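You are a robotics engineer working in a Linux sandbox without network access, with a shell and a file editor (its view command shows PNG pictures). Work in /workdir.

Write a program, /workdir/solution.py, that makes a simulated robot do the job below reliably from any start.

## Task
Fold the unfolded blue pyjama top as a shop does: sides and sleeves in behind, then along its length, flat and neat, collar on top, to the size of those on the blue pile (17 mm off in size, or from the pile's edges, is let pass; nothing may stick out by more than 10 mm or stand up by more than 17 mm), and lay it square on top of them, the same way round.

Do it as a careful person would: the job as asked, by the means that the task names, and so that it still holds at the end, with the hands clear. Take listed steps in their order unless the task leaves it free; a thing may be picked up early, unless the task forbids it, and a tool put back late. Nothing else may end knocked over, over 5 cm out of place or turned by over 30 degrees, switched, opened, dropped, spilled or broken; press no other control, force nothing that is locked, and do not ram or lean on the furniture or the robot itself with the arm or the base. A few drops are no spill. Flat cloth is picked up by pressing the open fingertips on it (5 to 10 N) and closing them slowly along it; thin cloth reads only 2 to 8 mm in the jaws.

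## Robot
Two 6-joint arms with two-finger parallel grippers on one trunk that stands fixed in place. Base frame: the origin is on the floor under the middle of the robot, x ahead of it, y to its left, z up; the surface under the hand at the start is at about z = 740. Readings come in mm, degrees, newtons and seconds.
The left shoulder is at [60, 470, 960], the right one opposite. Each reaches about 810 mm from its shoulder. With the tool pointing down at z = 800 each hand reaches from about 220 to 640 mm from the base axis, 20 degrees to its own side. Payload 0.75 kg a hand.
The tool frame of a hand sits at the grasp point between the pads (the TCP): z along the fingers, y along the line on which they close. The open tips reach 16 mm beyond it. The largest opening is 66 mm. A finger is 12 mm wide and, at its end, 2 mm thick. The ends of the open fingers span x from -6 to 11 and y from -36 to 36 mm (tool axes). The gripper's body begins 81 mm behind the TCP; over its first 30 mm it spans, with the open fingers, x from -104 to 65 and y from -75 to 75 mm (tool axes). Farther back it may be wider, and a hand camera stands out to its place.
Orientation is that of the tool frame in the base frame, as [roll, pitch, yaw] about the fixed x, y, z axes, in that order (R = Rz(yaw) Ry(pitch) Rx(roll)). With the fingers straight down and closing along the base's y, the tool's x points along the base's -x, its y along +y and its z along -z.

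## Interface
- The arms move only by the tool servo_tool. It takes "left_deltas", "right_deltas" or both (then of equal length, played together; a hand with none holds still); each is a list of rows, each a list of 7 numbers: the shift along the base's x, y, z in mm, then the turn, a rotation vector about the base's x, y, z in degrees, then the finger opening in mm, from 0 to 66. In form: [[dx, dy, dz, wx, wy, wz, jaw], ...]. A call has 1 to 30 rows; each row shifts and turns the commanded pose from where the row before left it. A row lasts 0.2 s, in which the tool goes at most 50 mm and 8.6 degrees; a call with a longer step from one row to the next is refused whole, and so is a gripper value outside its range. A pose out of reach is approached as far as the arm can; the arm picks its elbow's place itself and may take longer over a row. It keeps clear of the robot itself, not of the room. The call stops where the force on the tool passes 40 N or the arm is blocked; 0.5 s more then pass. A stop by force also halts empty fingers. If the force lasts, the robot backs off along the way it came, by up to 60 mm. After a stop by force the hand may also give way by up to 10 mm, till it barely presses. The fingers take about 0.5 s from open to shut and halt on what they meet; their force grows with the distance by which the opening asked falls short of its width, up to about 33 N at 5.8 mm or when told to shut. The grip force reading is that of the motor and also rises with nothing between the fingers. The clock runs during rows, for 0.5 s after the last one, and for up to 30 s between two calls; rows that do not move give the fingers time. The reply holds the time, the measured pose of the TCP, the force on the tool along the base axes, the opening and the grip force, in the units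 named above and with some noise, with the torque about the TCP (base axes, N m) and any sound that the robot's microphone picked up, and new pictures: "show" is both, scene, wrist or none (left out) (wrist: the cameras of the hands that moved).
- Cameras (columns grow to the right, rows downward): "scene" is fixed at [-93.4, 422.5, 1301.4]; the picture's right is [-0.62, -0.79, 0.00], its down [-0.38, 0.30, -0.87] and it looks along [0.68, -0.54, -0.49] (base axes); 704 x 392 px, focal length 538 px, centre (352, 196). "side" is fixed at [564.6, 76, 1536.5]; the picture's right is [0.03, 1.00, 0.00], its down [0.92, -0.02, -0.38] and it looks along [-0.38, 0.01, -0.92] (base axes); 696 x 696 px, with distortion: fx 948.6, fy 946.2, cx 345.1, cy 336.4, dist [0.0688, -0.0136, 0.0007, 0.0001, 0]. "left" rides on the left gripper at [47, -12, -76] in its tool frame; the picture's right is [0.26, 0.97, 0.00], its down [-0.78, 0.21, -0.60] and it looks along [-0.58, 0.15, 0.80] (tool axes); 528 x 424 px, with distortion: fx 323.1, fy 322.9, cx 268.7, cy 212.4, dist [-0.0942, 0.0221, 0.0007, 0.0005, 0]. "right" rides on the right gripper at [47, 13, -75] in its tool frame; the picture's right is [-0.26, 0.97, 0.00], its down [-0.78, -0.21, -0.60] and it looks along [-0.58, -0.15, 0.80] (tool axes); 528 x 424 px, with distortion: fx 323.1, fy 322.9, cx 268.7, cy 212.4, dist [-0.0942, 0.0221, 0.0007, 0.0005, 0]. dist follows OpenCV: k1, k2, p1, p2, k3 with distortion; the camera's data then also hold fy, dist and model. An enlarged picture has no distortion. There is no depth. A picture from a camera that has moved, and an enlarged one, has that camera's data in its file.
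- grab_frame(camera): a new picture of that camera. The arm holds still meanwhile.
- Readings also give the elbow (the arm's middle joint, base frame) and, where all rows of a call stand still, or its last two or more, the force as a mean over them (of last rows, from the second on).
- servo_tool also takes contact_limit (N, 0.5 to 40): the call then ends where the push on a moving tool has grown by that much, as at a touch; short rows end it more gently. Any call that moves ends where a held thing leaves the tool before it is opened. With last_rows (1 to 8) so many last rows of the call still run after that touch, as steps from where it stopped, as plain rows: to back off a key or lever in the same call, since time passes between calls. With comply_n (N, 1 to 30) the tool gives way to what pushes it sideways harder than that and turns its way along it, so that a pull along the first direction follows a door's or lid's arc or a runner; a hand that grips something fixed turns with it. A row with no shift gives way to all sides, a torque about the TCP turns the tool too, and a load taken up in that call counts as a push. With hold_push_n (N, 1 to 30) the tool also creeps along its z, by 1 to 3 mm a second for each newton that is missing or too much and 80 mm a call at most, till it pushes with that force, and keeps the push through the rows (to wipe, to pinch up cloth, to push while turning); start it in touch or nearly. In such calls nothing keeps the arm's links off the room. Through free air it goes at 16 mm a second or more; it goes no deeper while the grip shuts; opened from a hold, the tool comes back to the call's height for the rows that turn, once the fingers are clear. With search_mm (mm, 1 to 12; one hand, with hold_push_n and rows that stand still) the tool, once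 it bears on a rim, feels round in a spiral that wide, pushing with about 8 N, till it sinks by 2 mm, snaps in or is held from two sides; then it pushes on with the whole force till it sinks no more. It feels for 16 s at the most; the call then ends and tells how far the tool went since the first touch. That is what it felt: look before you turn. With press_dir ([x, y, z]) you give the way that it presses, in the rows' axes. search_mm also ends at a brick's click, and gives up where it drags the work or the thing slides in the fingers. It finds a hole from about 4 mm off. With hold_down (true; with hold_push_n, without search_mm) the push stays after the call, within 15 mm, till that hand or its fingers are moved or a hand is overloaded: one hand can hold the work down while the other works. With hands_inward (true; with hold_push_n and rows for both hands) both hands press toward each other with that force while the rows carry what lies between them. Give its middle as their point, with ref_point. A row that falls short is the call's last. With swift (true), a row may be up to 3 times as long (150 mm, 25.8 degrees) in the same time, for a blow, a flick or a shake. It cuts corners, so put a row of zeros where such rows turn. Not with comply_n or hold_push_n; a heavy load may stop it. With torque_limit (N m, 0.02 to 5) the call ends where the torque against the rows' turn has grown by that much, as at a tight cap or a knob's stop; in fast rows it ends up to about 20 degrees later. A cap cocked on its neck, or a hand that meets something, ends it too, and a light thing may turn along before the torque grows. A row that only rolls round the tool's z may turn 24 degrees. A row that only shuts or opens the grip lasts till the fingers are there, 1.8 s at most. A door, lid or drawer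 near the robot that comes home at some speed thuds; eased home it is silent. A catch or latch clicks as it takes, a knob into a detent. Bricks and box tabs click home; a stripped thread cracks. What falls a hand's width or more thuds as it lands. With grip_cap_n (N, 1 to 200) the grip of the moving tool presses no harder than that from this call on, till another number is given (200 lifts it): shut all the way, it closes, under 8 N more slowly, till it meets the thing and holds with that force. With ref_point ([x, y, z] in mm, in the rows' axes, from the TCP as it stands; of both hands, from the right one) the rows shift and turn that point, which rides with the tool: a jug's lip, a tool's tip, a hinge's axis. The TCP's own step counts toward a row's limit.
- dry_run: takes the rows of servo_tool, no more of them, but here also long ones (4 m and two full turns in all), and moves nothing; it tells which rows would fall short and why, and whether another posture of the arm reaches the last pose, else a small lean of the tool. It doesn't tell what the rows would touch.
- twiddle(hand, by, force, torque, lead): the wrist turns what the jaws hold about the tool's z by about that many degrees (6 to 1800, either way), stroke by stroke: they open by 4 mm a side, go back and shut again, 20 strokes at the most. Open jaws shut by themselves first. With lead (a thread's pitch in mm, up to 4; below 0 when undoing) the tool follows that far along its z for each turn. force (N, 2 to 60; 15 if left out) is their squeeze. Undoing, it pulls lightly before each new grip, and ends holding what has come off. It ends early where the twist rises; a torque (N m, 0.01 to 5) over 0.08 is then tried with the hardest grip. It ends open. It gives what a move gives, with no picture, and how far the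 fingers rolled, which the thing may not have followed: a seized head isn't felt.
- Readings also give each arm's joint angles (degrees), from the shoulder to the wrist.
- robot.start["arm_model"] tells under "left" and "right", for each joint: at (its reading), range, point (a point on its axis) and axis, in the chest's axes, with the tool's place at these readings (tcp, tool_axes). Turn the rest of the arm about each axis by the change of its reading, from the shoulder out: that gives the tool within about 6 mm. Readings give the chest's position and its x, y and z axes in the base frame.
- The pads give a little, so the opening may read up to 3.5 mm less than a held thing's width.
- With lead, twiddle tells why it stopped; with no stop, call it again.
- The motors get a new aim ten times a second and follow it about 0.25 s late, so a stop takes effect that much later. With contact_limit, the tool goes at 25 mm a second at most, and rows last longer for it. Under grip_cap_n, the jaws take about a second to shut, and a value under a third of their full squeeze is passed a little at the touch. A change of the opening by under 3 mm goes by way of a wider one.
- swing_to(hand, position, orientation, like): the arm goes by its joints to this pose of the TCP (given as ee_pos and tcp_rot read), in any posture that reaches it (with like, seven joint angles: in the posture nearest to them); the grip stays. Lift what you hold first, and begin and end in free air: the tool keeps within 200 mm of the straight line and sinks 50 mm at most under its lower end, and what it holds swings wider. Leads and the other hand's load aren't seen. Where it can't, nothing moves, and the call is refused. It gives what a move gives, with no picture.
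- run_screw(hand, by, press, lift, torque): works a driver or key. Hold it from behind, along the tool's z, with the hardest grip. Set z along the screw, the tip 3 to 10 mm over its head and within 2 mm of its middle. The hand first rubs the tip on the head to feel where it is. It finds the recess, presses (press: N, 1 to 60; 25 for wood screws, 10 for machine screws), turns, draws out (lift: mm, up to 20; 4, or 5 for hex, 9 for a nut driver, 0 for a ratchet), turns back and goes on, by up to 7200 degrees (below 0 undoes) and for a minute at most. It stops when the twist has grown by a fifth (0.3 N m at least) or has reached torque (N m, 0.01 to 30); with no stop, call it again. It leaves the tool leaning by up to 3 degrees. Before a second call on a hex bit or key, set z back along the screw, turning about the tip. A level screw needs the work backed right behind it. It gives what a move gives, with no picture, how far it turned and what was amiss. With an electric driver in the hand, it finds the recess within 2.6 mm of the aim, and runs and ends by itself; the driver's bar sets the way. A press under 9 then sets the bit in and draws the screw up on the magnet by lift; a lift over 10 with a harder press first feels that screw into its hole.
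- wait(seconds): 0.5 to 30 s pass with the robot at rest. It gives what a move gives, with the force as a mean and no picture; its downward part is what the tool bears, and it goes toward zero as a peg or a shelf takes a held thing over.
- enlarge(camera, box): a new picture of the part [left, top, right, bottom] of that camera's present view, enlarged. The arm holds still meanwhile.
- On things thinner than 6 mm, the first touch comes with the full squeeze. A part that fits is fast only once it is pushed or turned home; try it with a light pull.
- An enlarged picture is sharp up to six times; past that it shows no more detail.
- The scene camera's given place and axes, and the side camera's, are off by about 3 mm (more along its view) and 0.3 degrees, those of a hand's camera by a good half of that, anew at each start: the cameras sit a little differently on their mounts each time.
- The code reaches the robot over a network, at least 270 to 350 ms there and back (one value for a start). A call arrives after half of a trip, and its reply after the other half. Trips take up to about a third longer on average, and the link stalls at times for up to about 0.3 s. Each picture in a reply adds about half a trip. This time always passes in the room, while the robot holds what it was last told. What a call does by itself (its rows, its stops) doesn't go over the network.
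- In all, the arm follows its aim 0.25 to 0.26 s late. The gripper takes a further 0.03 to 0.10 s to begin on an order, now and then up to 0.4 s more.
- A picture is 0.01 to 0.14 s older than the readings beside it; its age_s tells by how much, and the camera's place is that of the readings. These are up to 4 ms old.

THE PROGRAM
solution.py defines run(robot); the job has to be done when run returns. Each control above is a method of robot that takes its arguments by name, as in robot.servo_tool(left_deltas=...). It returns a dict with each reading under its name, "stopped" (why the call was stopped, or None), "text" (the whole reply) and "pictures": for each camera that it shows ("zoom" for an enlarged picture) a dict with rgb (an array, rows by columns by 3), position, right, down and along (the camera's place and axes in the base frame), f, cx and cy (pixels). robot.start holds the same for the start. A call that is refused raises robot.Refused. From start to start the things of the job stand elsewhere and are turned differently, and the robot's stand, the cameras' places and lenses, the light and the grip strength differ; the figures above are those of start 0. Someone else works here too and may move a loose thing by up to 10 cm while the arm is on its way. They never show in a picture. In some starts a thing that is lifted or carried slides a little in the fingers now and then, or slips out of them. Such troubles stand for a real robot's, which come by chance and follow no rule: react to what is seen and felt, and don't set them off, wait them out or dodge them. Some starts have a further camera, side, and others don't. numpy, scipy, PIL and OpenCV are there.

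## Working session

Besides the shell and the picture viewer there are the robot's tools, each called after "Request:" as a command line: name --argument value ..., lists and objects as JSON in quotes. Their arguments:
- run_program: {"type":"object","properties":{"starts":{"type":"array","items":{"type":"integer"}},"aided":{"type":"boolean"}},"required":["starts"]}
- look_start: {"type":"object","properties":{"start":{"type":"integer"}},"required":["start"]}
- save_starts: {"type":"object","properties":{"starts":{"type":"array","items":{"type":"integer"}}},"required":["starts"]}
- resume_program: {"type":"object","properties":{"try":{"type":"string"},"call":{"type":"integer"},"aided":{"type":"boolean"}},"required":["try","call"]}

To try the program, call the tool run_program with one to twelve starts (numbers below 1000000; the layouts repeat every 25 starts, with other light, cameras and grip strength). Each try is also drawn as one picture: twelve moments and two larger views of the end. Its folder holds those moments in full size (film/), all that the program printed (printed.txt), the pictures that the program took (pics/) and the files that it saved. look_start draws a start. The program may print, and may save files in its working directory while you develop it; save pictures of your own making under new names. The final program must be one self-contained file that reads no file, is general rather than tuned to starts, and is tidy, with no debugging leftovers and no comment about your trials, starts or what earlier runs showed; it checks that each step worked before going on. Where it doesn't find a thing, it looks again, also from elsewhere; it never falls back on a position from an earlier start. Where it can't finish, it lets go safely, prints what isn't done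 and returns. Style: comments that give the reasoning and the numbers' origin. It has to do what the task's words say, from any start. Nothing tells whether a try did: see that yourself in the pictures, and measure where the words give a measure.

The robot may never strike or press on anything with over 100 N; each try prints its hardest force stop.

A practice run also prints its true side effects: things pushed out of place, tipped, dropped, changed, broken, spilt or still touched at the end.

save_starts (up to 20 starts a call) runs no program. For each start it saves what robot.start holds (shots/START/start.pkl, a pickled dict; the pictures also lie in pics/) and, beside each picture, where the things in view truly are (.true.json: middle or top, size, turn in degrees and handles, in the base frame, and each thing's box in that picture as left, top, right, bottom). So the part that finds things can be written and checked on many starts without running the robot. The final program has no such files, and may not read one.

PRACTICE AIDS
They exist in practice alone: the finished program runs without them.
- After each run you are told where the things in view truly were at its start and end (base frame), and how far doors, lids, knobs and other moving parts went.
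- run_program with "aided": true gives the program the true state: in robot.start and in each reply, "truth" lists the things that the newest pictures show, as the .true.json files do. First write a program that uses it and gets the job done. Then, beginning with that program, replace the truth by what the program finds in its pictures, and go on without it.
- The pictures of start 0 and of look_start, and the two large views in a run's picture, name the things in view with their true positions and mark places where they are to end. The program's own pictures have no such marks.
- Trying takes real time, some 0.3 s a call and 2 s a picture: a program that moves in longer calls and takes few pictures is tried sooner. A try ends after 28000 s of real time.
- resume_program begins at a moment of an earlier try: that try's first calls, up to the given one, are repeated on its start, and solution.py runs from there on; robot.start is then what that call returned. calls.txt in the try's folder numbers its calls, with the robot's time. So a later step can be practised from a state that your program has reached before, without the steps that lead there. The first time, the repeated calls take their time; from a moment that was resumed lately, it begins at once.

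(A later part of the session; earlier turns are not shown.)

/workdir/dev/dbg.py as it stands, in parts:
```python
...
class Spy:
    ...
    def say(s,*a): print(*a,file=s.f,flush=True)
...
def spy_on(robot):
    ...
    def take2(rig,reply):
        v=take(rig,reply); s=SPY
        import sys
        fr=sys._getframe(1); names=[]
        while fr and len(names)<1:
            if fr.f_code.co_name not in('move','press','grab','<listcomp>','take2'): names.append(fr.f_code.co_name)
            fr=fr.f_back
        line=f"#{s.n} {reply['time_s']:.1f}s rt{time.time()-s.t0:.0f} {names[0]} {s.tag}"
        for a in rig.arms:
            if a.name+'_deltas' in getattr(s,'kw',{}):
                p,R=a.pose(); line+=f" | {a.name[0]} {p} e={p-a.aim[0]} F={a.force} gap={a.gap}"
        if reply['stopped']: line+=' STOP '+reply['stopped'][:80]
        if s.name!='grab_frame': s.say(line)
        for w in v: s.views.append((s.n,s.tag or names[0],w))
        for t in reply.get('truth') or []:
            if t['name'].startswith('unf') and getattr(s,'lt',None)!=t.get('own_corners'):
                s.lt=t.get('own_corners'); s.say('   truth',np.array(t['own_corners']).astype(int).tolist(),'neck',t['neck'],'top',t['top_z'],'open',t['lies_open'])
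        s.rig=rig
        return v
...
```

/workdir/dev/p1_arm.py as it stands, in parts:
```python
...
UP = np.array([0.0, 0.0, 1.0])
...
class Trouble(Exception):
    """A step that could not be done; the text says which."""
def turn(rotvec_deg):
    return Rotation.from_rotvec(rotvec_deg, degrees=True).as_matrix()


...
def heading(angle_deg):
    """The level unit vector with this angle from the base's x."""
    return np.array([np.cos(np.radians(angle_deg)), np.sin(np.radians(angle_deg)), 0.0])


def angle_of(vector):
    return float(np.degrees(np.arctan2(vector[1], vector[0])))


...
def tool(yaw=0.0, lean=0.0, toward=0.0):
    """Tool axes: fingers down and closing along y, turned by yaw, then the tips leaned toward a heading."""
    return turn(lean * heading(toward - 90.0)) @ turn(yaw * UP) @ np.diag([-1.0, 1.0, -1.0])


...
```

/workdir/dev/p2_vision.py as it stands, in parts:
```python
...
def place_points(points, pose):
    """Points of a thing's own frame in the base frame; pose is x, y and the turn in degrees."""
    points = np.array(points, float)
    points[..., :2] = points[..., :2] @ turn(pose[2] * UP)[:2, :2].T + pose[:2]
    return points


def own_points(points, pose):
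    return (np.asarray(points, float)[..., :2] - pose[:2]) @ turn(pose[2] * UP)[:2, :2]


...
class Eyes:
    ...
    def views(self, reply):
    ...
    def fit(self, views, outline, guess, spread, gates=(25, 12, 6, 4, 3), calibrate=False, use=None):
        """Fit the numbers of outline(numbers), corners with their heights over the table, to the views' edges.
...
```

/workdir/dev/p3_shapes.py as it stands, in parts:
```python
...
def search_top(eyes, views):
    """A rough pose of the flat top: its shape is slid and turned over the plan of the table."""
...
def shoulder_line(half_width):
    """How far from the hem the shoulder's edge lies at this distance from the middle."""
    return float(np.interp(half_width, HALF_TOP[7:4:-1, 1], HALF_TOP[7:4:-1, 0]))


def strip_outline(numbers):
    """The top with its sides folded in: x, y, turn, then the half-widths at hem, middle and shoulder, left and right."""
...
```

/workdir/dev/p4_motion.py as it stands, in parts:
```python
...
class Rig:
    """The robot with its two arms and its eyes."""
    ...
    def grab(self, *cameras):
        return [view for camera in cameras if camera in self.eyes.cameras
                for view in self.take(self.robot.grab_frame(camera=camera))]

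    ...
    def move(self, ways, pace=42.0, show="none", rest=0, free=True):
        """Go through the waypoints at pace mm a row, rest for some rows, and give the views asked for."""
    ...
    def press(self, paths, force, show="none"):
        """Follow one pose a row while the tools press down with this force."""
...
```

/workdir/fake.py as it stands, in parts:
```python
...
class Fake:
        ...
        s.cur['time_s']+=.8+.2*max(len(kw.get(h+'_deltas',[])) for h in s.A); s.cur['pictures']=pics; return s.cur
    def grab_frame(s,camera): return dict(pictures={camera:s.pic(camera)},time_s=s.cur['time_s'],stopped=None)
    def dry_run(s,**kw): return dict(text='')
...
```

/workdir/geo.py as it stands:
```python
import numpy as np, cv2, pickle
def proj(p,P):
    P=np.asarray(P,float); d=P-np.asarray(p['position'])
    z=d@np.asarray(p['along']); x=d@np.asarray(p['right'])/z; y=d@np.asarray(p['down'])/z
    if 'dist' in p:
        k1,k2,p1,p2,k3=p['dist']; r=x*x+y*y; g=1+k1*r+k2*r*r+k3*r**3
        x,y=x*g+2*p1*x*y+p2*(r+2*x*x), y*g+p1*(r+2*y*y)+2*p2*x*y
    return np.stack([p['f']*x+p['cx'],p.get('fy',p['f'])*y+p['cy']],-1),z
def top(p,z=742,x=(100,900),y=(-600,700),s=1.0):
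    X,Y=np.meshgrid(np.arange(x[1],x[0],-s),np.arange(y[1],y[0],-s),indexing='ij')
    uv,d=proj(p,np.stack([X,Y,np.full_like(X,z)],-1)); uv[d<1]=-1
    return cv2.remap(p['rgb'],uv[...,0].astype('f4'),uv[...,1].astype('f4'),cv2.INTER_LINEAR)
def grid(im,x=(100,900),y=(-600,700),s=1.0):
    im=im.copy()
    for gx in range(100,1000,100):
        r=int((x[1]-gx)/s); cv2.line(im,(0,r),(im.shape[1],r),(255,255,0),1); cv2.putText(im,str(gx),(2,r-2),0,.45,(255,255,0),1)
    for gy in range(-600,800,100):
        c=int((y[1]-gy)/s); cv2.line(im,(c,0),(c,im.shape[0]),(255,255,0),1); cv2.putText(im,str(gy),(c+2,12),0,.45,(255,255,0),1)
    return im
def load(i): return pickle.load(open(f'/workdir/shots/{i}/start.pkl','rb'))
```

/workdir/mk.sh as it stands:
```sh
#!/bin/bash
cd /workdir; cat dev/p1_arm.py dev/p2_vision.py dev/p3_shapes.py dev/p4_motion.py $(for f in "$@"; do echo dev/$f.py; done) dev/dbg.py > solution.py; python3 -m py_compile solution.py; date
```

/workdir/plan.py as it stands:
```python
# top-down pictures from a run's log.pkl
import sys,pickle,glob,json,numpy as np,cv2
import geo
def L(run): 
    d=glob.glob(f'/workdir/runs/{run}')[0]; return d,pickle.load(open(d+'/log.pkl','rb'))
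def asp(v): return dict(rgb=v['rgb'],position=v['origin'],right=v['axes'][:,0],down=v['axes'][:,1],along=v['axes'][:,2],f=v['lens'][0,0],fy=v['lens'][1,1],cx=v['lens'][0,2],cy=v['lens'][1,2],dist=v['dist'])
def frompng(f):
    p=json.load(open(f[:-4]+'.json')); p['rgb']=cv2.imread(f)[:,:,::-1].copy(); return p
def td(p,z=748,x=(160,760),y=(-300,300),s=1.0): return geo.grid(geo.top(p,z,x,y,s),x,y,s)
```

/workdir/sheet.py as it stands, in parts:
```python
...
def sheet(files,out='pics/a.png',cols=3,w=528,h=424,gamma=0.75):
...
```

```bash
cd /workdir && cat > dev/e4.py <<'E'

def P(*a): return np.array(a,float)
def within_reach(arm,tip,axes,reach=590):
    d=tip-arm.shoulder; az=angle_of(d)
    for lean in np.arange(0,60,1.):
        R=turn(lean*heading(az-90))@axes
        if np.linalg.norm(d-216*R[:,2])<reach: break
    return R
def calibrate(rig):
    V=rig.eyes.views(rig.robot.start)
    for l,r in (((P(270,120,1150),tool(-15,0,0)),(P(270,-160,1150),tool(15,0,0))),
                ((P(330,130,860),tool(-50,0,0)),(P(330,-190,860),tool(50,0,0))),
                ((P(430,130,900),tool(-20,-15,0)),(P(430,-190,900),tool(20,-15,0)))):
        V+=rig.move({rig.left:[(*l,66)],rig.right:[(*r,66)]},show='wrist',rest=1)
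    g=search_top(rig.eyes,V)
    n,sd,m=rig.eyes.fit(V,top_outline,np.r_[g,0,0],[50,50,10,.4,.4],gates=(60,60,45,30,20,12,8,5,4,3,3),calibrate=True)
    SPY.say('top',n,sd,len(m),m[:,3].std(),'table',rig.eyes.table,rig.left.offset,rig.right.offset)
    for a in rig.arms: a.aim=a.pose()
    return n
def survey(rig,x=330,y=190,z=1020):
    V=rig.move({a:[(P(x,a.side*y,z),tool(-a.side*35,10,-a.side*90),66)] for a in rig.arms},show='both',rest=1)
    return V+rig.grab('side')
def pinch(rig,grips,w,top=0,force=6,slide=1.0,lead=0):
    """grips: arm -> (inner finger point, outward, axes)"""
    T=rig.eyes.table
    at={a:np.r_[p[:2]+c[:2]*(w/2+1),T] for a,(p,c,R) in grips.items()}
    SPY.tag='down'; rig.move({a:[(at[a]+UP*(9+top),g[2],w)] for a,g in grips.items()},pace=15,rest=1,free=top==0)
    paths={}
    for a,g in grips.items():
        e=at[a]-a.pose()[0]; e[2]=0; paths[a]=[(a.aim[0]+e*.8,g[2],w)]*(7+int(top/3))
    SPY.tag='press'; rig.press(paths,force,show='wrist')
    k=4
    SPY.tag='close'; rig.press({a:[(a.aim[0]-g[1]*slide*w/2*min(1,(i+lead)/k),a.aim[1],w*(1-i/k)) for i in range(1-lead,k+1)] for a,g in grips.items()},force,show='wrist')
    return [a for a in grips if a.gap>.6]
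def take_sleeves(rig,pose,v):
    T=rig.eyes.table; w=v['bite']+15
    def grips(pose): return {a:(place_points([-337,a.side*(260-v['bite']),T],pose),heading(pose[2]+a.side*90),tool(pose[2])) for a in rig.arms}
    SPY.tag='hover'
    V=rig.move({a:[(p+c*w/2+UP*h,R,w) for h in (100,45)] for a,(p,c,R) in grips(pose).items()},show='wrist',rest=1)
    g=grips(pose)
    for a in rig.arms:
        use=np.zeros(21,bool); use[:6]=True; use=use if a.side>0 else np.r_[use[-2::-1],False]
        n,sd,m=rig.eyes.fit([x for x in V if x.arm is a],top_outline,pose,[4,4,1,.01,.01],gates=(15,10,6,4),use=use)
        SPY.say('  refit',grips(n)[a][0]-g[a][0],len(m)); g[a]=grips(n)[a]
    held=pinch(rig,g,w,slide=v['slide'],lead=v['lead'])
    if len(held)<2: raise Trouble('pinch failed')
def fold_sides(rig,pose,v):
    T=rig.eyes.table; gv=260-v['bite']-2
    goal=np.r_[v['hem'],0,0,pose[3:]]
    def at(pose,a,u,vv,z): return place_points([u,a.side*vv,T+z],pose)
    SPY.tag='drag'
    V=rig.move({a:[(at(pose+(goal-pose)*s,a,-337,gv,12),tool(pose[2]*(1-s)),0) for s in (0,.25,.5,.75,1)] for a in rig.arms},pace=20,show='both',rest=1)+rig.grab('side')
    pose,sd,m=rig.eyes.fit(V,top_outline,goal,[5,5,2,.01,.01],gates=(25,15,10,6,4)); SPY.say('squared',pose,sd,len(m))
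    for a in (rig.right,rig.left):
        L=gv-v['vc']
        def wp(s):
            p=at(pose,a,-337+v['du']*(1-np.cos(np.pi*s))/2,v['vc']+L*np.cos(np.pi*s),8+10*s+.8*L*np.sin(np.pi*s)*(1-.3*abs(np.cos(np.pi*s))))
            return (p,within_reach(a,p,tool(pose[2])),0)
        SPY.tag='over'; rig.move({a:[wp(s) for s in np.arange(1,11)/10]},pace=34,show='wrist',rest=1)
        p,R=a.aim; d=heading(pose[2]-a.side*90)
        SPY.tag='open'; rig.move({a:[(p+d*12,R,30)]},pace=6,rest=1)
        SPY.tag='up'; rig.move({a:[(p+d*14+UP*45,R,30),(P(330,a.side*220,900),tool(-a.side*35,10,-a.side*90),66)]},pace=40)
    return pose
def see_strip(rig,pose,V):
    n,sd,m=rig.eyes.fit(V,strip_outline,np.r_[pose[:3],[95]*6],[10,10,3]+[15]*6,gates=(30,20,12,8,5,4)); SPY.say('strip',n,sd,len(m),m[:,3].std())
    return n
def half(rig,strip,v):
    T=rig.eyes.table; bite=v['hbite']; w=bite+20
    def hand(a,yaw): return tool(yaw+a.side*v['hyaw'],v['hlean'],yaw-a.side*90)
    g={}; own={}
    for a,hw in ((rig.left,strip[5]),(rig.right,strip[8])):
        own[a]=P(shoulder_line(hw)+bite,a.side*(hw-15),T)
        g[a]=(place_points(own[a],strip),heading(strip[2]+180),hand(a,strip[2]))
    SPY.tag='hover2'; rig.move({a:[(p+c*w/2+UP*h,R,w) for h in (110,55)] for a,(p,c,R) in g.items()},show='wrist',rest=1)
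    held=pinch(rig,g,w,top=14,force=7,slide=v['slide'],lead=v['lead'])
    if len(held)<2: raise Trouble('pinch 2 failed')
    def at(a,pose,u,z): return (place_points([u,own[a][1],T+z],pose),hand(a,pose[2]),0)
    u0=np.mean([o[0] for o in own.values()]); H=v['H']
    SPY.tag='raise'; rig.move({a:[at(a,strip,u0+5,40),at(a,strip,u0+10,H*.5)] for a in rig.arms},pace=30,show='wrist')
    V=rig.move({a:[at(a,strip,u0+10,H)] for a in rig.arms},pace=30,show='both',rest=1)+rig.grab('side')
    use=np.zeros(15,bool); use[[0,1,12,13,14]]=True
    def hem_outline(n): return strip_outline(np.r_[n,strip[3:]])
    guess=strip[:3]-np.r_[(H-95)*heading(strip[2])[:2],0]
    hem,sd,m=rig.eyes.fit(V,hem_outline,guess,[40,8,3],gates=(60,60,40,20,12,8,5,4),use=use); SPY.say('hem',hem,guess,sd,len(m),np.bincount(m[:,2].astype(int)))
    ue=-(440+u0)+v['over']; p0=own_points(np.mean([a.aim[0] for a in rig.arms],axis=0),hem)[0]
    SPY.tag='lay'
    def way(s): return (p0+(ue-p0)*s, H+(22-H)*s+v['bow']*np.sin(np.pi*s))
    rig.move({a:[at(a,hem,*way(s)) for s in (.1,.2,.3,.4,.5)] for a in rig.arms},pace=35,show='both')
    rig.move({a:[at(a,hem,*way(s)) for s in (.6,.7,.8,.9,1)] for a in rig.arms},pace=35,show='both',rest=1)
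    d=heading(hem[2])
    SPY.tag='open2'; rig.move({a:[(a.aim[0]+d*16,a.aim[1],40)] for a in rig.arms},pace=8,rest=1,show='wrist')
    SPY.tag='up2'; rig.move({a:[(a.aim[0]+d*5+UP*60,a.aim[1],40)] for a in rig.arms},pace=25)
    return hem
BASE=dict(bite=20,slide=1.0,lead=1,hem=685,vc=98,du=-22,hbite=25,hyaw=90,hlean=22,H=250,over=0,bow=0,iron=0)
VAR={107:{},
 118:dict(du=-32,hyaw=-90,hlean=5),
 124:dict(bite=26,du=-14,H=200),
 101:dict(bite=26,hbite=32,lead=0,bow=20),
 110:dict(iron=1,hem=670,hyaw=-90,hlean=5,hbite=32),
 114:dict(vc=95,du=-28,H=290,bow=-15),
 100:dict(vc=101,du=-28,bite=23,hyaw=-90,hlean=10,bow=20),
 120:dict(iron=1,bite=23,H=220,hbite=20),
}
def main(robot):
    rig=Rig(robot); v=dict(BASE,**VAR[robot.num]); T=rig.eyes.table
    pose=calibrate(rig)
    take_sleeves(rig,pose,v)
    pose=fold_sides(rig,pose,v)
    SPY.tag='survey1'; strip=see_strip(rig,pose,survey(rig))
    if v['iron']:
        a=rig.right; p=place_points([-330,-(strip[7]-8),T],strip); R=tool(0)
        SPY.tag='iron'; rig.move({a:[(p+UP*70,R,0),(p+UP*14,R,0)]})
        for k in range(4):
            rig.press({a:[(a.aim[0],R,0)]*7},20)
            q=p+heading(strip[2])*25*(k+1); rig.move({a:[(a.aim[0]+UP*35,R,0),(q+UP*35,R,0),(q+UP*(12 if k<3 else 80),R,0)]},free=False)
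        SPY.tag='survey1b'; strip=see_strip(rig,pose,survey(rig))
    half(rig,strip,v)
    SPY.tag='survey2'; survey(rig,x=280)
E
./mk.sh e4 && python3 fake.py 107; cut -c1-200 /tmp/fake_start107/log.txt; python3 fake.py 110 | head
```

```text
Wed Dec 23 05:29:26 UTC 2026
jump left [397.5 144.6 916.8] [  1.9 -12.5  21.5  -1.1 -13.4   6.4]
jump left [309.9 -36.5 845.9] [ -2.2 -19.6  34.4   0.2 -17.   -7. ]
#1 1.8s rt0 calibrate  | l [ 270.6  116.8 1145. ] e=[ 0.6 -3.2 -5. ] F=[-0.4 -0.1 -0.2] gap=66.0 | r [ 267.3 -162.4 1158.6] e=[-2.7 -2.4  8.6] F=[-0.2 -0.1 -0.2] gap=66.0
#2 4.4s rt0 calibrate  | l [329.  134.2 853.7] e=[-1.   4.2 -6.3] F=[-0.4 -0.1 -0.2] gap=66.0 | r [ 326.7 -195.8  846.1] e=[ -3.3  -5.8 -13.9] F=[-0.2 -0.1 -0.2] gap=66.0
#3 6.4s rt0 calibrate  | l [431.3 129.6 901.6] e=[ 1.3 -0.4  1.6] F=[-0.4 -0.1 -0.2] gap=66.0 | r [ 431.2 -189.6  897.7] e=[ 1.2  0.4 -2.3] F=[-0.2 -0.1 -0.2] gap=66.0
top [643.9  16.3  11.9   0.2   0.2] [1.2 1.7 0.1 0.2 0.2] 1766 0.9864595186926788 table 739.8660426079311 [ 0.5  1.1 -2.1 -0.7  1.   0.9] [-1.2 -0.3  0.6 -0.3  0.4 -1.2]
#4 8.8s rt1 take_sleeves hover | l [257.8 201.7 782.3] e=[-3.4  2.6 -2.6] F=[-0.4 -0.1 -0.2] gap=35.0 | r [ 363.2 -307.7  781.1] e=[-3.8 -2.7 -3.8] F=[-0.2 -0.1 -0.2] gap=35.0
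  refit [ 5.8 -7.8  0. ] 174
  refit [-1.1  2.3  0. ] 172
#5 10.4s rt1 pinch down | l [270.5 188.1 750.7] e=[ 3.6 -4.2  1.8] F=[-0.4 -0.1 -0.2] gap=35.0 | r [ 364.3 -303.6  747.7] e=[-1.7  0.  -1.2] F=[-0.2 -0.1 -0.2] gap=35.0
#6 12.6s rt1 pinch press | l [267.6 191.4 750.7] e=[ 0.8 -0.9  1.8] F=[-0.4 -0.1 -0.2] gap=35.0 | r [ 365.6 -303.7  747.7] e=[-0.3 -0.  -1.2] F=[-0.2 -0.1 -0.2] gap=35.0
#7 14.4s rt1 pinch close | l [270.7 174.2 750.6] e=[  3.1 -17.1  -0. ] F=[-0.4 -0.1 -0.2] gap=3 | r [ 362.7 -286.6  747.7] e=[-3. 17. -0.] F=[-0.2 -0.1 -0.2] gap=3
#8 17.2s rt1 fold_sides drag | l [348.4 239.6 756.2] e=[0.4 1.6 4.4] F=[-0.4 -0.1 -0.2] gap=3 | r [ 346.2 -237.3  756.1] e=[-1.8  0.7  4.2] F=[-0.2 -0.1 -0.2] gap=3
squared [656.5   7.7   5.    0.2   0.2] [0.5 0.6 0.2 0.  0. ] 102
#10 21.4s rt1 fold_sides over | r [294.2  20.5 757. ] e=[-0.9  2.4 -0.8] F=[-0.2 -0.1 -0.2] gap=3
#11 22.8s rt1 fold_sides open | r [293.   29.5 757.4] e=[-1.1 -0.6 -0.4] F=[-0.2 -0.1 -0.2] gap=30.0
#12 25.4s rt1 fold_sides up | r [ 329.8 -224.8  909.9] e=[-0.2 -4.8  9.9] F=[-0.2 -0.1 -0.2] gap=66.0
#13 29.8s rt1 fold_sides over | l [299.1 -68.8 755.8] e=[-3.4 -3.3 -2.1] F=[-0.4 -0.1 -0.2] gap=3
#14 31.2s rt1 fold_sides open | l [302.4 -77.7 756.9] e=[-1.1 -0.2 -0.9] F=[-0.4 -0.1 -0.2] gap=30.0
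#15 34.0s rt1 fold_sides up | l [327.2 225.  908.2] e=[-2.8  5.   8.2] F=[-0.4 -0.1 -0.2] gap=66.0
#16 35.6s rt2 survey survey1 | l [ 330.9  187.8 1026.7] e=[ 0.9 -2.2  6.7] F=[-0.4 -0.1 -0.2] gap=66.0 | r [ 331.2 -188.3 1027.8] e=[1.2 1.7 7.8] F=[-0.2 -0.1 -0.2] gap=66.0
strip [638.1  13.8  11.9  95.   95.   95.   95.   94.4  73. ] [ 0.4  1.9  0.3 15.  15.  15.  15.  15.   3.1] 146 1.7435540582228115
#18 41.0s rt2 half hover2 | l [202.3  14.4 779.5] e=[ -3.2   9.9 -15.3] F=[-0.4 -0.1 -0.2] gap=45.0 | r [ 221.4 -141.4  782.5] e=[ -4.   -9.1 -12.4] F=[-0.2 -0.1 -0.2] gap=45.0
#19 42.6s rt2 pinch down | l [204.3   4.5 759.7] e=[-0.2  0.2 -3.2] F=[-0.4 -0.1 -0.2] gap=45.0 | r [ 224.3 -133.8  759.3] e=[-0.2 -1.3 -3.6] F=[-0.2 -0.1 -0.2] gap=45.0
#20 45.6s rt2 pinch press | l [204.5   4.3 759.7] e=[-0.   0.  -3.2] F=[-0.4 -0.1 -0.2] gap=45.0 | r [ 224.4 -132.8  759.3] e=[-0.  -0.3 -3.6] F=[-0.2 -0.1 -0.2] gap=45.0
#21 47.4s rt2 pinch close | l [226.8   9.  759.7] e=[22.3  4.7  0. ] F=[-0.4 -0.1 -0.2] gap=3 | r [ 246.5 -128.6  759.2] e=[22.   4.3 -0. ] F=[-0.2 -0.1 -0.2] gap=3
#22 49.0s rt2 half raise | l [236.5   7.9 886.6] e=[ 3.4 -2.4 21.8] F=[-0.4 -0.1 -0.2] gap=3 | r [ 266.1 -123.6  885.4] e=[ 4.7  1.1 20.5] F=[-0.2 -0.1 -0.2] gap=3
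#23 51.0s rt2 half raise | l [233.5   7.3 989.3] e=[ 0.4 -3.  -0.5] F=[-0.4 -0.1 -0.2] gap=3 | r [ 262.1 -121.4  990.3] e=[0.7 3.4 0.4] F=[-0.2 -0.1 -0.2] gap=3
hem [486.4 -18.2  11.9] [486.4 -18.2  11.9] [40.  8.  3.] 0 []
#25 52.8s rt2 half lay | l [333.3  37.6 856.4] e=[ -2.1   5.8 -19.4] F=[-0.4 -0.1 -0.2] gap=3 | r [ 361.7 -107.2  857.4] e=[ -2.2  -3.9 -18.4] F=[-0.2 -0.1 -0.2] gap=3
#26 54.8s rt3 half lay | l [436.3  57.9 754.1] e=[-1.4  4.6 -7.7] F=[-0.4 -0.1 -0.2] gap=3 | r [460.4 -87.1 750.7] e=[ -5.8  -5.4 -11.2] F=[-0.2 -0.1 -0.2] gap=3
#27 56.2s rt3 half open2 | l [451.5  59.1 758.1] e=[-2.   2.4 -3.8] F=[-0.4 -0.1 -0.2] gap=40.0 | r [479.6 -81.  756.9] e=[-2.3 -2.6 -5. ] F=[-0.2 -0.1 -0.2] gap=40.0
#28 57.6s rt3 half up2 | l [462.2  54.5 840.4] e=[ 3.8 -3.1 18.6] F=[-0.4 -0.1 -0.2] gap=40.0 | r [490.7 -74.8 840.6] e=[ 4.   2.5 18.7] F=[-0.2 -0.1 -0.2] gap=40.0
#29 62.6s rt3 survey survey2 | l [ 277.1  187.7 1022.8] e=[-2.9 -2.3  2.8] F=[-0.4 -0.1 -0.2] gap=66.0 | r [ 278.6 -187.6 1026.6] e=[-1.4  2.4  6.6] F=[-0.2 -0.1 -0.2] gap=66.0
jump left [307.  -38.3 843.9] [ -2.3 -11.7  21.3   0.2 -10.3  -6.2]
```

Request:
run_program --starts '[107,118,124,101,110,114,100,120]' --aided true

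```text
start 107: the program ran to its end; ended at 22 s after 7 calls; force stops 0; side effects: pyjama top is still touched; picture: runs/007_start107/film.png
truly, at the start (base frame, mm): unfolded blue pyjama top middle [420.0, -24.0, 742.0], its own corners (two of the hem, then the upper outer ends) [[613.0, 186.0, 742.0], [681.0, -140.0, 742.0], [359.0, -295.0, 743.0], [256.0, 200.0, 743.0]], the middle of its top edge [221.0, -65.0, 742.0], 100% lying open; folded blue pyjama top middle [326.0, 400.0, 771.0], turned -75.0 degrees; folded blue pyjama top middle [325.0, 409.0, 750.0], turned -78.0 degrees
truly, at the end (base frame, mm): unfolded blue pyjama top middle [420.0, -24.0, 742.0], its own corners (two of the hem, then the upper outer ends) [[612.0, 185.0, 742.0], [680.0, -140.0, 742.0], [358.0, -284.0, 741.0], [258.0, 196.0, 741.0]], the middle of its top edge [226.0, -65.0, 742.0], 100% lying open; folded blue pyjama top middle [326.0, 400.0, 771.0], turned -75.0 degrees; folded blue pyjama top middle [325.0, 409.0, 750.0], turned -78.0 degrees; parcel leaflet middle [591.0, 470.0, 873.0], turned 90.0 degrees
truly, parts that move: small brown box back top flap turns from 90 (shut) to 0 (open) degrees: 0 at the start, 0 to 0 on the way, 0 at the end; small brown box right top flap turns from 90 (shut) to 0 (open) degrees: -0 at the start, -0 to -0 on the way, -0 at the end; small brown box front top flap turns from 90 (shut) to 0 (open) degrees: 0 at the start, 0 to 0 on the way, 0 at the end
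)
         ~~~~^^^^^
  File "solution.py", line 593, in main
    take_sleeves(rig,pose,v)
    ~~~~~~~~~~~~^^^^^^^^^^^^
  File "solution.py", line 532, in take_sleeves
    if len(held)<2: raise Trouble('pinch failed')
                    ^^^^^^^^^^^^^^^^^^^^^^^^^^^^^
<run_path>.Trouble: pinch failed

start 118: the program ran to its end; ended at 26 s after 9 calls; force stops 0; side effects: pyjama top is still touched; picture: runs/007_start118/film.png
truly, at the start (base frame, mm): unfolded blue pyjama top middle [432.0, -21.0, 742.0], its own corners (two of the hem, then the upper outer ends) [[661.0, 148.0, 742.0], [665.0, -185.0, 742.0], [322.0, -274.0, 742.0], [314.0, 230.0, 743.0]], the middle of its top edge [229.0, -24.0, 742.0], 100% lying open; folded blue pyjama top middle [344.0, 369.0, 771.0], turned -88.0 degrees; folded blue pyjama top middle [343.0, 373.0, 750.0], turned -90.0 degrees
truly, at the end (base frame, mm): unfolded blue pyjama top middle [438.0, -13.0, 743.0], its own corners (two of the hem, then the upper outer ends) [[667.0, 147.0, 742.0], [662.0, -185.0, 742.0], [343.0, -245.0, 751.0], [336.0, 241.0, 750.0]], the middle of its top edge [242.0, -8.0, 742.0], 100% lying open; folded blue pyjama top middle [344.0, 369.0, 771.0], turned -88.0 degrees; folded blue pyjama top middle [343.0, 373.0, 750.0], turned -90.0 degrees; parcel leaflet middle [591.0, 470.0, 873.0], turned 90.0 degrees
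truly, parts that move: small brown box back top flap turns from 90 (shut) to 0 (open) degrees: 0 at the start, 0 to 0 on the way, 0 at the end; small brown box right top flap turns from 90 (shut) to 0 (open) degrees: -0 at the start, -0 to -0 on the way, -0 at the end; small brown box front top flap turns from 90 (shut) to 0 (open) degrees: 0 at the start, 0 to 0 on the way, 0 at the end
ew in self.take(self.robot.grab_frame(camera=camera))]
                ~~~~~~~~~^^^^^^^^^^^^^^^^^^^^^^^^^^^^^^^^^^^^^^
  File "solution.py", line 629, in take2
    line=f"#{s.n} {reply['time_s']:.1f}s rt{time.time()-s.t0:.0f} {names[0]} {s.tag}"
                   ~~~~~^^^^^^^^^^
KeyError: 'time_s'

start 124: the program ran to its end; ended at 26 s after 9 calls; force stops 0; side effects: pyjama top is still touched; picture: runs/007_start124/film.png
truly, at the start (base frame, mm): unfolded blue pyjama top middle [410.0, -38.0, 742.0], its own corners (two of the hem, then the upper outer ends) [[586.0, 187.0, 742.0], [679.0, -132.0, 742.0], [371.0, -312.0, 743.0], [229.0, 172.0, 743.0]], the middle of its top edge [215.0, -95.0, 742.0], 100% lying open; folded blue pyjama top middle [336.0, 388.0, 771.0], turned -93.0 degrees; folded blue pyjama top middle [335.0, 388.0, 750.0], turned -96.0 degrees; parcel leaflet middle [591.0, 470.0, 873.0], turned 90.0 degrees
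truly, at the end (base frame, mm): unfolded blue pyjama top middle [427.0, -4.0, 744.0], its own corners (two of the hem, then the upper outer ends) [[614.0, 185.0, 742.0], [665.0, -144.0, 742.0], [337.0, -234.0, 757.0], [340.0, 240.0, 749.0]], the middle of its top edge [242.0, -6.0, 742.0], 96% lying open; folded blue pyjama top middle [336.0, 388.0, 771.0], turned -93.0 degrees; folded blue pyjama top middle [335.0, 388.0, 750.0], turned -96.0 degrees; parcel leaflet middle [591.0, 470.0, 873.0], turned 90.0 degrees
truly, parts that move: small brown box back top flap turns from 90 (shut) to 0 (open) degrees: 0 at the start, 0 to 0 on the way, 0 at the end; small brown box right top flap turns from 90 (shut) to 0 (open) degrees: -0 at the start, -0 to -0 on the way, -0 at the end; small brown box front top flap turns from 90 (shut) to 0 (open) degrees: 0 at the start, 0 to 0 on the way, 0 at the end
  return _methods._mean(a, axis=axis, dtype=dtype,
  ret = ret.dtype.type(ret / rcount)
ew in self.take(self.robot.grab_frame(camera=camera))]
                ~~~~~~~~~^^^^^^^^^^^^^^^^^^^^^^^^^^^^^^^^^^^^^^
  File "solution.py", line 629, in take2
    line=f"#{s.n} {reply['time_s']:.1f}s rt{time.time()-s.t0:.0f} {names[0]} {s.tag}"
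                   ~~~~~^^^^^^^^^^
KeyError: 'time_s'

start 101: the program ran to its end; ended at 22 s after 9 calls; force stops 0; side effects: pyjama top is still touched; picture: runs/007_start101/film.png
truly, at the start (base frame, mm): unfolded blue pyjama top middle [436.0, -69.0, 742.0], its own corners (two of the hem, then the upper outer ends) [[628.0, 142.0, 742.0], [697.0, -184.0, 742.0], [376.0, -339.0, 743.0], [273.0, 154.0, 742.0]], the middle of its top edge [238.0, -110.0, 742.0], 100% lying open; folded blue pyjama top middle [328.0, 397.0, 771.0], turned -67.0 degrees; folded blue pyjama top middle [325.0, 400.0, 750.0], turned -70.0 degrees; parcel leaflet middle [591.0, 420.0, 873.0], turned 90.0 degrees
truly, at the end (base frame, mm): unfolded blue pyjama top middle [445.0, -22.0, 743.0], its own corners (two of the hem, then the upper outer ends) [[673.0, 141.0, 742.0], [671.0, -192.0, 742.0], [338.0, -236.0, 754.0], [339.0, 230.0, 754.0]], the middle of its top edge [249.0, -19.0, 742.0], 100% lying open; folded blue pyjama top middle [328.0, 397.0, 771.0], turned -67.0 degrees; folded blue pyjama top middle [325.0, 400.0, 750.0], turned -70.0 degrees; parcel leaflet middle [591.0, 420.0, 873.0], turned 90.0 degrees
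truly, parts that move: small brown box back top flap turns from 90 (shut) to 0 (open) degrees: 0 at the start, 0 to 0 on the way, 0 at the end; small brown box right top flap turns from 90 (shut) to 0 (open) degrees: -0 at the start, -0 to -0 on the way, -0 at the end; small brown box left top flap turns from 90 (shut) to 0 (open) degrees: 0 at the start, 0 to 0 on the way, 0 at the end; small brown box front top flap turns from 90 (shut) to 0 (open) degrees: 0 at the start, 0 to 0 on the way, 0 at the end
ew in self.take(self.robot.grab_frame(camera=camera))]
                ~~~~~~~~~^^^^^^^^^^^^^^^^^^^^^^^^^^^^^^^^^^^^^^
  File "solution.py", line 629, in take2
    line=f"#{s.n} {reply['time_s']:.1f}s rt{time.time()-s.t0:.0f} {names[0]} {s.tag}"
                   ~~~~~^^^^^^^^^^
KeyError: 'time_s'

start 110: the program ran to its end; ended at 26 s after 9 calls; force stops 0; side effects: pyjama top is still touched; picture: runs/007_start110/film.png
truly, at the start (base frame, mm): unfolded blue pyjama top middle [407.0, -57.0, 742.0], its own corners (two of the hem, then the upper outer ends) [[639.0, 109.0, 742.0], [638.0, -224.0, 742.0], [291.0, -309.0, 743.0], [293.0, 195.0, 743.0]], the middle of its top edge [204.0, -57.0, 742.0], 100% lying open; folded blue pyjama top middle [343.0, 382.0, 771.0], turned -89.0 degrees; folded blue pyjama top middle [342.0, 385.0, 750.0], turned -92.0 degrees; parcel leaflet middle [591.0, 470.0, 873.0], turned 90.0 degrees
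truly, at the end (base frame, mm): unfolded blue pyjama top middle [416.0, -20.0, 743.0], its own corners (two of the hem, then the upper outer ends) [[659.0, 122.0, 742.0], [620.0, -209.0, 742.0], [324.0, -247.0, 752.0], [321.0, 238.0, 753.0]], the middle of its top edge [224.0, -5.0, 746.0], 99% lying open; folded blue pyjama top middle [343.0, 382.0, 771.0], turned -89.0 degrees; folded blue pyjama top middle [342.0, 385.0, 750.0], turned -92.0 degrees; parcel leaflet middle [591.0, 470.0, 873.0], turned 90.0 degrees
truly, parts that move: small brown box back top flap turns from 90 (shut) to 0 (open) degrees: 0 at the start, 0 to 0 on the way, 0 at the end; small brown box right top flap turns from 90 (shut) to 0 (open) degrees: -0 at the start, -0 to -0 on the way, -0 at the end; small brown box front top flap turns from 90 (shut) to 0 (open) degrees: 0 at the start, 0 to 0 on the way, 0 at the end
ew in self.take(self.robot.grab_frame(camera=camera))]
                ~~~~~~~~~^^^^^^^^^^^^^^^^^^^^^^^^^^^^^^^^^^^^^^
  File "solution.py", line 629, in take2
    line=f"#{s.n} {reply['time_s']:.1f}s rt{time.time()-s.t0:.0f} {names[0]} {s.tag}"
                   ~~~~~^^^^^^^^^^
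KeyError: 'time_s'

start 114: the program ran to its end; ended at 25 s after 9 calls; force stops 0; side effects: pyjama top is still touched; picture: runs/007_start114/film.png
truly, at the start (base frame, mm): unfolded blue pyjama top middle [474.0, -83.0, 742.0], its own corners (two of the hem, then the upper outer ends) [[715.0, 70.0, 742.0], [695.0, -262.0, 742.0], [345.0, -328.0, 743.0], [374.0, 176.0, 743.0]], the middle of its top edge [271.0, -71.0, 742.0], 100% lying open; folded blue pyjama top middle [348.0, 359.0, 771.0], turned -86.0 degrees; folded blue pyjama top middle [349.0, 364.0, 750.0], turned -88.0 degrees
truly, at the end (base frame, mm): unfolded blue pyjama top middle [453.0, -10.0, 742.0], its own corners (two of the hem, then the upper outer ends) [[687.0, 150.0, 742.0], [677.0, -183.0, 742.0], [346.0, -238.0, 748.0], [339.0, 242.0, 746.0]], the middle of its top edge [256.0, -8.0, 742.0], 100% lying open; folded blue pyjama top middle [348.0, 359.0, 771.0], turned -86.0 degrees; folded blue pyjama top middle [349.0, 364.0, 750.0], turned -88.0 degrees; parcel leaflet middle [641.0, 420.0, 873.0], turned 90.0 degrees
ew in self.take(self.robot.grab_frame(camera=camera))]
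                ~~~~~~~~~^^^^^^^^^^^^^^^^^^^^^^^^^^^^^^^^^^^^^^
  File "solution.py", line 629, in take2
    line=f"#{s.n} {reply['time_s']:.1f}s rt{time.time()-s.t0:.0f} {names[0]} {s.tag}"
                   ~~~~~^^^^^^^^^^
KeyError: 'time_s'

start 100: the program ran to its end; ended at 26 s after 9 calls; force stops 0; side effects: pyjama top is still touched; picture: runs/007_start100/film.png
truly, at the start (base frame, mm): unfolded blue pyjama top middle [436.0, 49.0, 742.0], its own corners (two of the hem, then the upper outer ends) [[648.0, 240.0, 742.0], [684.0, -91.0, 742.0], [349.0, -214.0, 743.0], [295.0, 288.0, 743.0]], the middle of its top edge [234.0, 27.0, 742.0], 100% lying open; folded blue pyjama top middle [361.0, 475.0, 771.0], turned -84.0 degrees; folded blue pyjama top middle [361.0, 482.0, 750.0], turned -87.0 degrees
truly, at the end (base frame, mm): unfolded blue pyjama top middle [434.0, 17.0, 743.0], its own corners (two of the hem, then the upper outer ends) [[642.0, 204.0, 742.0], [676.0, -127.0, 742.0], [336.0, -243.0, 746.0], [337.0, 234.0, 746.0]], the middle of its top edge [240.0, 4.0, 742.0], 100% lying open; folded blue pyjama top middle [361.0, 475.0, 771.0], turned -84.0 degrees; folded blue pyjama top middle [361.0, 482.0, 750.0], turned -87.0 degrees; parcel leaflet middle [641.0, 520.0, 873.0], turned 90.0 degrees
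ew in self.take(self.robot.grab_frame(camera=camera))]
                ~~~~~~~~~^^^^^^^^^^^^^^^^^^^^^^^^^^^^^^^^^^^^^^
  File "solution.py", line 629, in take2
    line=f"#{s.n} {reply['time_s']:.1f}s rt{time.time()-s.t0:.0f} {names[0]} {s.tag}"
                   ~~~~~^^^^^^^^^^
KeyError: 'time_s'

start 120: the program ran to its end; ended at 25 s after 9 calls; force stops 0; side effects: pyjama top is still touched; picture: runs/007_start120/film.png
truly, at the start (base frame, mm): unfolded blue pyjama top middle [415.0, -1.0, 742.0], its own corners (two of the hem, then the upper outer ends) [[628.0, 189.0, 742.0], [663.0, -142.0, 742.0], [327.0, -264.0, 743.0], [274.0, 238.0, 743.0]], the middle of its top edge [213.0, -22.0, 742.0], 100% lying open; folded blue pyjama top middle [326.0, 378.0, 771.0], turned -93.0 degrees; folded blue pyjama top middle [325.0, 378.0, 750.0], turned -96.0 degrees; parcel leaflet middle [591.0, 470.0, 873.0], turned 90.0 degrees
truly, at the end (base frame, mm): unfolded blue pyjama top middle [424.0, 4.0, 743.0], its own corners (two of the hem, then the upper outer ends) [[626.0, 189.0, 742.0], [660.0, -142.0, 742.0], [336.0, -239.0, 752.0], [335.0, 240.0, 753.0]], the middle of its top edge [232.0, -1.0, 746.0], 98% lying open; folded blue pyjama top middle [326.0, 378.0, 771.0], turned -93.0 degrees; folded blue pyjama top middle [325.0, 378.0, 750.0], turned -96.0 degrees; parcel leaflet middle [591.0, 470.0, 873.0], turned 90.0 degrees
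truly, parts that move: small brown box back top flap turns from 90 (shut) to 0 (open) degrees: 0 at the start, 0 to 0 on the way, 0 at the end; small brown box right top flap turns from 90 (shut) to 0 (open) degrees: -0 at the start, -0 to -0 on the way, -0 at the end; small brown box front top flap turns from 90 (shut) to 0 (open) degrees: 0 at the start, 0 to 0 on the way, 0 at the end
ew in self.take(self.robot.grab_frame(camera=camera))]
                ~~~~~~~~~^^^^^^^^^^^^^^^^^^^^^^^^^^^^^^^^^^^^^^
  File "solution.py", line 629, in take2
    line=f"#{s.n} {reply['time_s']:.1f}s rt{time.time()-s.t0:.0f} {names[0]} {s.tag}"
                   ~~~~~^^^^^^^^^^
KeyError: 'time_s'
```

```bash
cd /workdir && sed -i "s/{reply\['time_s'\]:.1f}s/{reply.get('time_s',0):.1f}s/; s/if reply\['stopped'\]: line/if reply.get('stopped'): line/" dev/dbg.py && sed -i "s/return dict(pictures={camera:s.pic(camera)},time_s=s.cur\['time_s'\],stopped=None)/return dict(pictures={camera:s.pic(camera)})/" fake.py; for s in 107 101 124 114; do grep -E "refit|pinch|drag" runs/007_start$s/log.txt | grep -v -E "Trouble|raise" | sed 's/pinch //' | cut -c1-215; done; python3 - <<'E'
import sys; sys.path.insert(0,'/workdir')
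from plan import *; from sheet import sheet
ims=[td(frompng(glob.glob(f'/workdir/runs/007_start{s}/pics/*9_side.png')[0]),z=745,s=1.2,x=(160,760),y=(-330,330)) for s in (118,124,101,110,114,120)]
sheet(ims,cols=3,w=550,h=500)
E
```

```text
  refit [0.5 1.5 0. ] 62
  refit [ 1.9 -0.7  0. ] 66
#5 12.4s rt26 down | l [270.6 211.3 750.1] e=[0.1 1.4 0.8] F=[-0.6 -0.6  1.1] gap=35.0 | r [ 376.9 -299.1  750.5] e=[ 0.  -0.6  1.2] F=[-0.5  1.7  1.7] gap=35.0
#6 14.7s rt67 press | l [271.2 210.3 741.1] e=[ 0.7  0.5 -8.1] F=[-1.7  2.3 13.9] gap=34.6 | r [ 378.3 -297.7  741.1] e=[ 1.4  0.8 -8.2] F=[-3.2 -1.2 12.5] gap=35.0
#7 21.7s rt227 close | l [273.5 195.  741.8] e=[  2.3 -15.4   0.7] F=[-0.9  4.2  7.3] gap=0.0 | r [ 374.5 -282.3  741.6] e=[-3.8 15.4  0.5] F=[-2.9 -2.6  7.8] gap=2.3
  refit [1.3 0.4 0. ] 68
  refit [ 0.4 -1.4  0. ] 73
#5 12.7s rt27 down | l [278.3 164.6 751.6] e=[-0.7  1.7  1.4] F=[ 1.1 -1.8  1.9] gap=41.0 | r [ 388.  -337.5  751. ] e=[-1.3  0.1  0.8] F=[0.3 0.7 2.1] gap=41.0
#6 15.0s rt56 press | l [278.7 163.5 740.5] e=[-0.2  0.6 -9.7] F=[-2.8  2.9 12. ] gap=40.8 | r [ 389.  -338.1  742.1] e=[-0.3 -0.4 -8.1] F=[-3.3 -0.2 13.5] gap=41.0
#7 17.1s rt100 close | l [283.4 148.2 740.7] e=[  4.7 -15.2   0.2] F=[-2.2  3.9  7.4] gap=2.4 | r [ 382.7 -321.9  742.9] e=[-6.3 16.2  0.9] F=[-3.4 -1.1  2.8] gap=1.8
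#8 20.3s rt166 fold_sides drag | l [344.2 231.8 754.3] e=[-3.8 -0.2  1.1] F=[ 2.7 -4.3 -1.7] gap=2.2 | r [ 345.1 -231.1  756.5] e=[-2.9  0.9  3.3] F=[-2.3 -2.7  1.6] gap=1.8
  refit [-1.8  1.   0. ] 64
  refit [-0.6 -0.4  0. ] 70
#5 12.8s rt25 down | l [231.3 179.9 751.8] e=[-0.9  1.1  1.5] F=[ 1.2 -2.2  1.7] gap=41.0 | r [ 379.6 -312.9  750.2] e=[-0.8 -0.9 -0.1] F=[-0.2 -0.4  1.5] gap=41.0
#6 15.0s rt62 press | l [231.5 179.9 743.3] e=[-0.8  1.2 -7.1] F=[-1.2  1.3 11.2] gap=40.5 | r [ 381.3 -311.9  739.9] e=[  0.9   0.1 -10.4] F=[-2.8 -0.5 12.1] gap=40.9
#7 22.0s rt213 close | l [237.7 162.4 743.8] e=[  6.3 -17.5   0.5] F=[-1.2  3.   6.9] gap=2.5 | r [ 375.8 -294.2  740.2] e=[-5.5 17.7  0.2] F=[-4.2 -2.6  7.9] gap=2.7
#8 25.2s rt275 fold_sides drag | l [344.5 235.1 755.1] e=[-3.5  3.1  1.8] F=[-2.8  2.2  0.4] gap=2.3 | r [ 342.4 -233.7  754.1] e=[-5.6 -1.7  0.8] F=[-3.6 -2.4  0.8] gap=2.7
  refit [ 1.2 -0.3  0. ] 63
  refit [ 0.  -0.4  0. ] 63
#5 12.3s rt27 down | l [377.7 178.2 748.1] e=[-1.8 -0.9  0.3] F=[-2.3  1.6  1.1] gap=35.0 | r [ 343.5 -338.5  750. ] e=[-3.8 -1.5  2.2] F=[-0.2  1.   0.6] gap=35.0
#6 14.5s rt62 press | l [381.  176.2 740.9] e=[ 1.4 -2.9 -6.8] F=[-3.6  3.   9.4] gap=35.0 | r [ 344.9 -338.5  739. ] e=[-2.4 -1.5 -8.8] F=[-3.8 -1.2 14.3] gap=34.7
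#7 21.5s rt193 close | l [383.5 161.2 741. ] e=[  2.5 -15.    0.1] F=[-2.6  3.5  7.5] gap=1.6 | r [ 347.3 -322.3  738.9] e=[ 2.4 16.2 -0. ] F=[-1.7 -0.9  7.9] gap=2.2
#8 24.4s rt294 fold_sides drag | l [342.4 237.9 750.3] e=[-5.6 -0.1 -0.5] F=[ 3.1 -2.3 -2.9] gap=1.6 | r [ 342.4 -238.9  751.4] e=[-5.6 -0.9  0.6] F=[-2.5 -2.3  0.9] gap=1.6Traceback (most recent call last):
  File "<stdin>", line 3, in <module>
IndexError: list index out of range
```

View /workdir/pics/a.png

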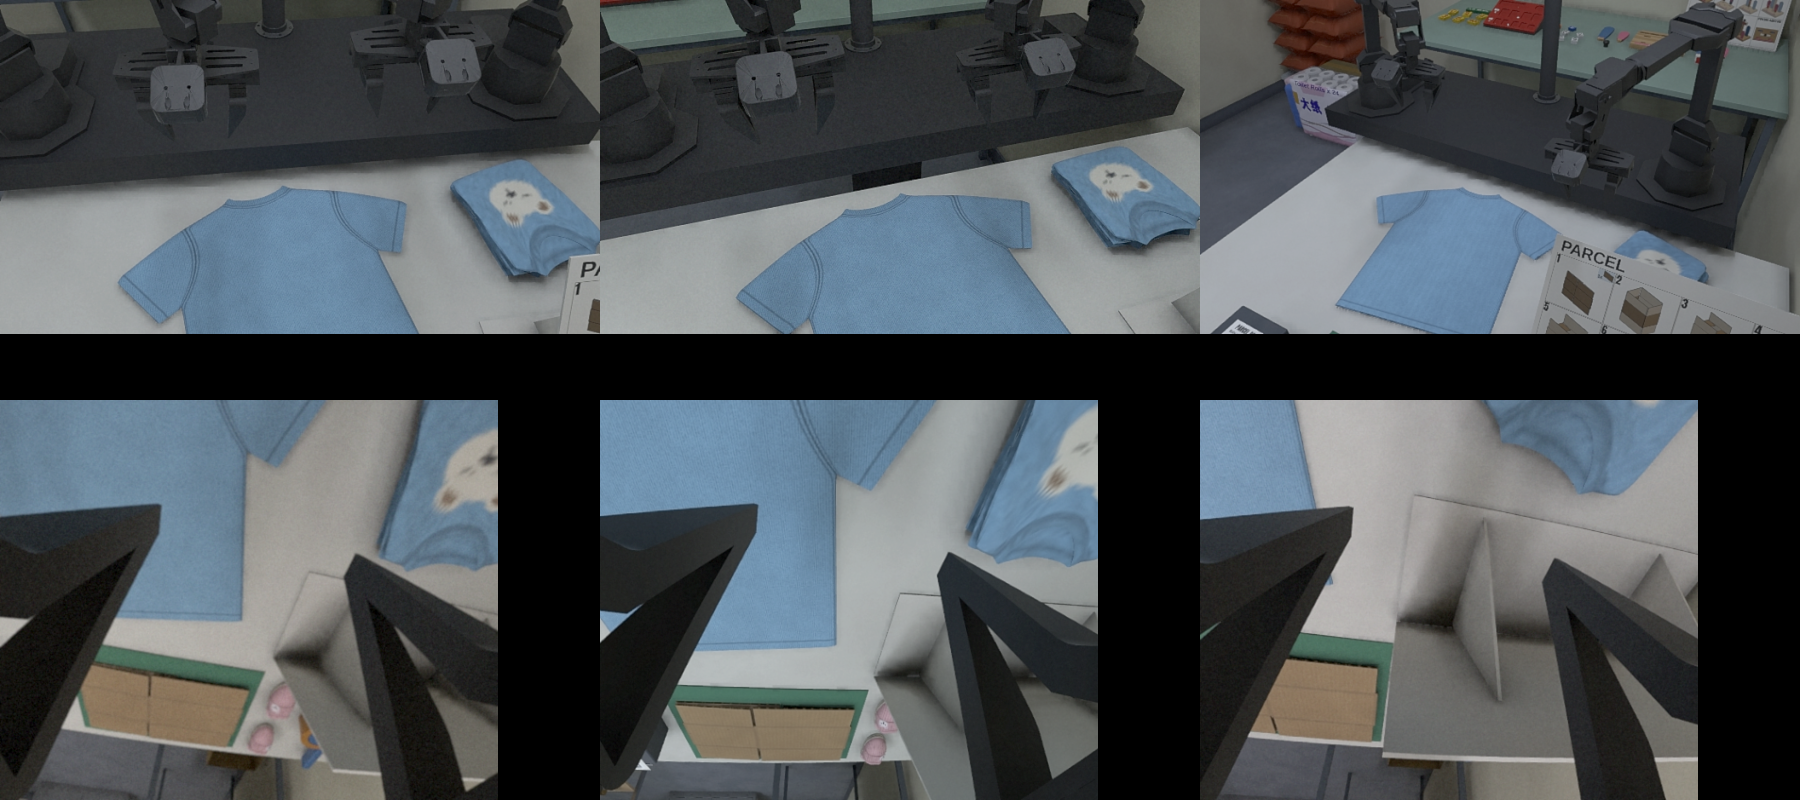

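```bash
cd /workdir && rm pics/a.png; ls runs/007_start118/pics | grep png | tr '\n' ' '; python3 - <<'E'
import sys; sys.path.insert(0,'/workdir')
from plan import *; from sheet import sheet
ims=[td(frompng(sorted(glob.glob(f'/workdir/runs/007_start{s}/pics/*_side.png'))[-1]),z=745,s=1.2,x=(160,760),y=(-330,330)) for s in (118,124,101,110,114,120)]
sheet(ims,cols=3,w=550,h=500)
E
```

```text
000_left.png 000_right.png 000_scene.png 000_side.png 001_left.png 001_right.png 002_left.png 002_right.png 003_left.png 003_right.png 005_left.png 005_right.png 007_left.png 007_right.png 009_left.png 009_right.png 011_left.png 011_right.png 011_scene.png 012_side.png 
```

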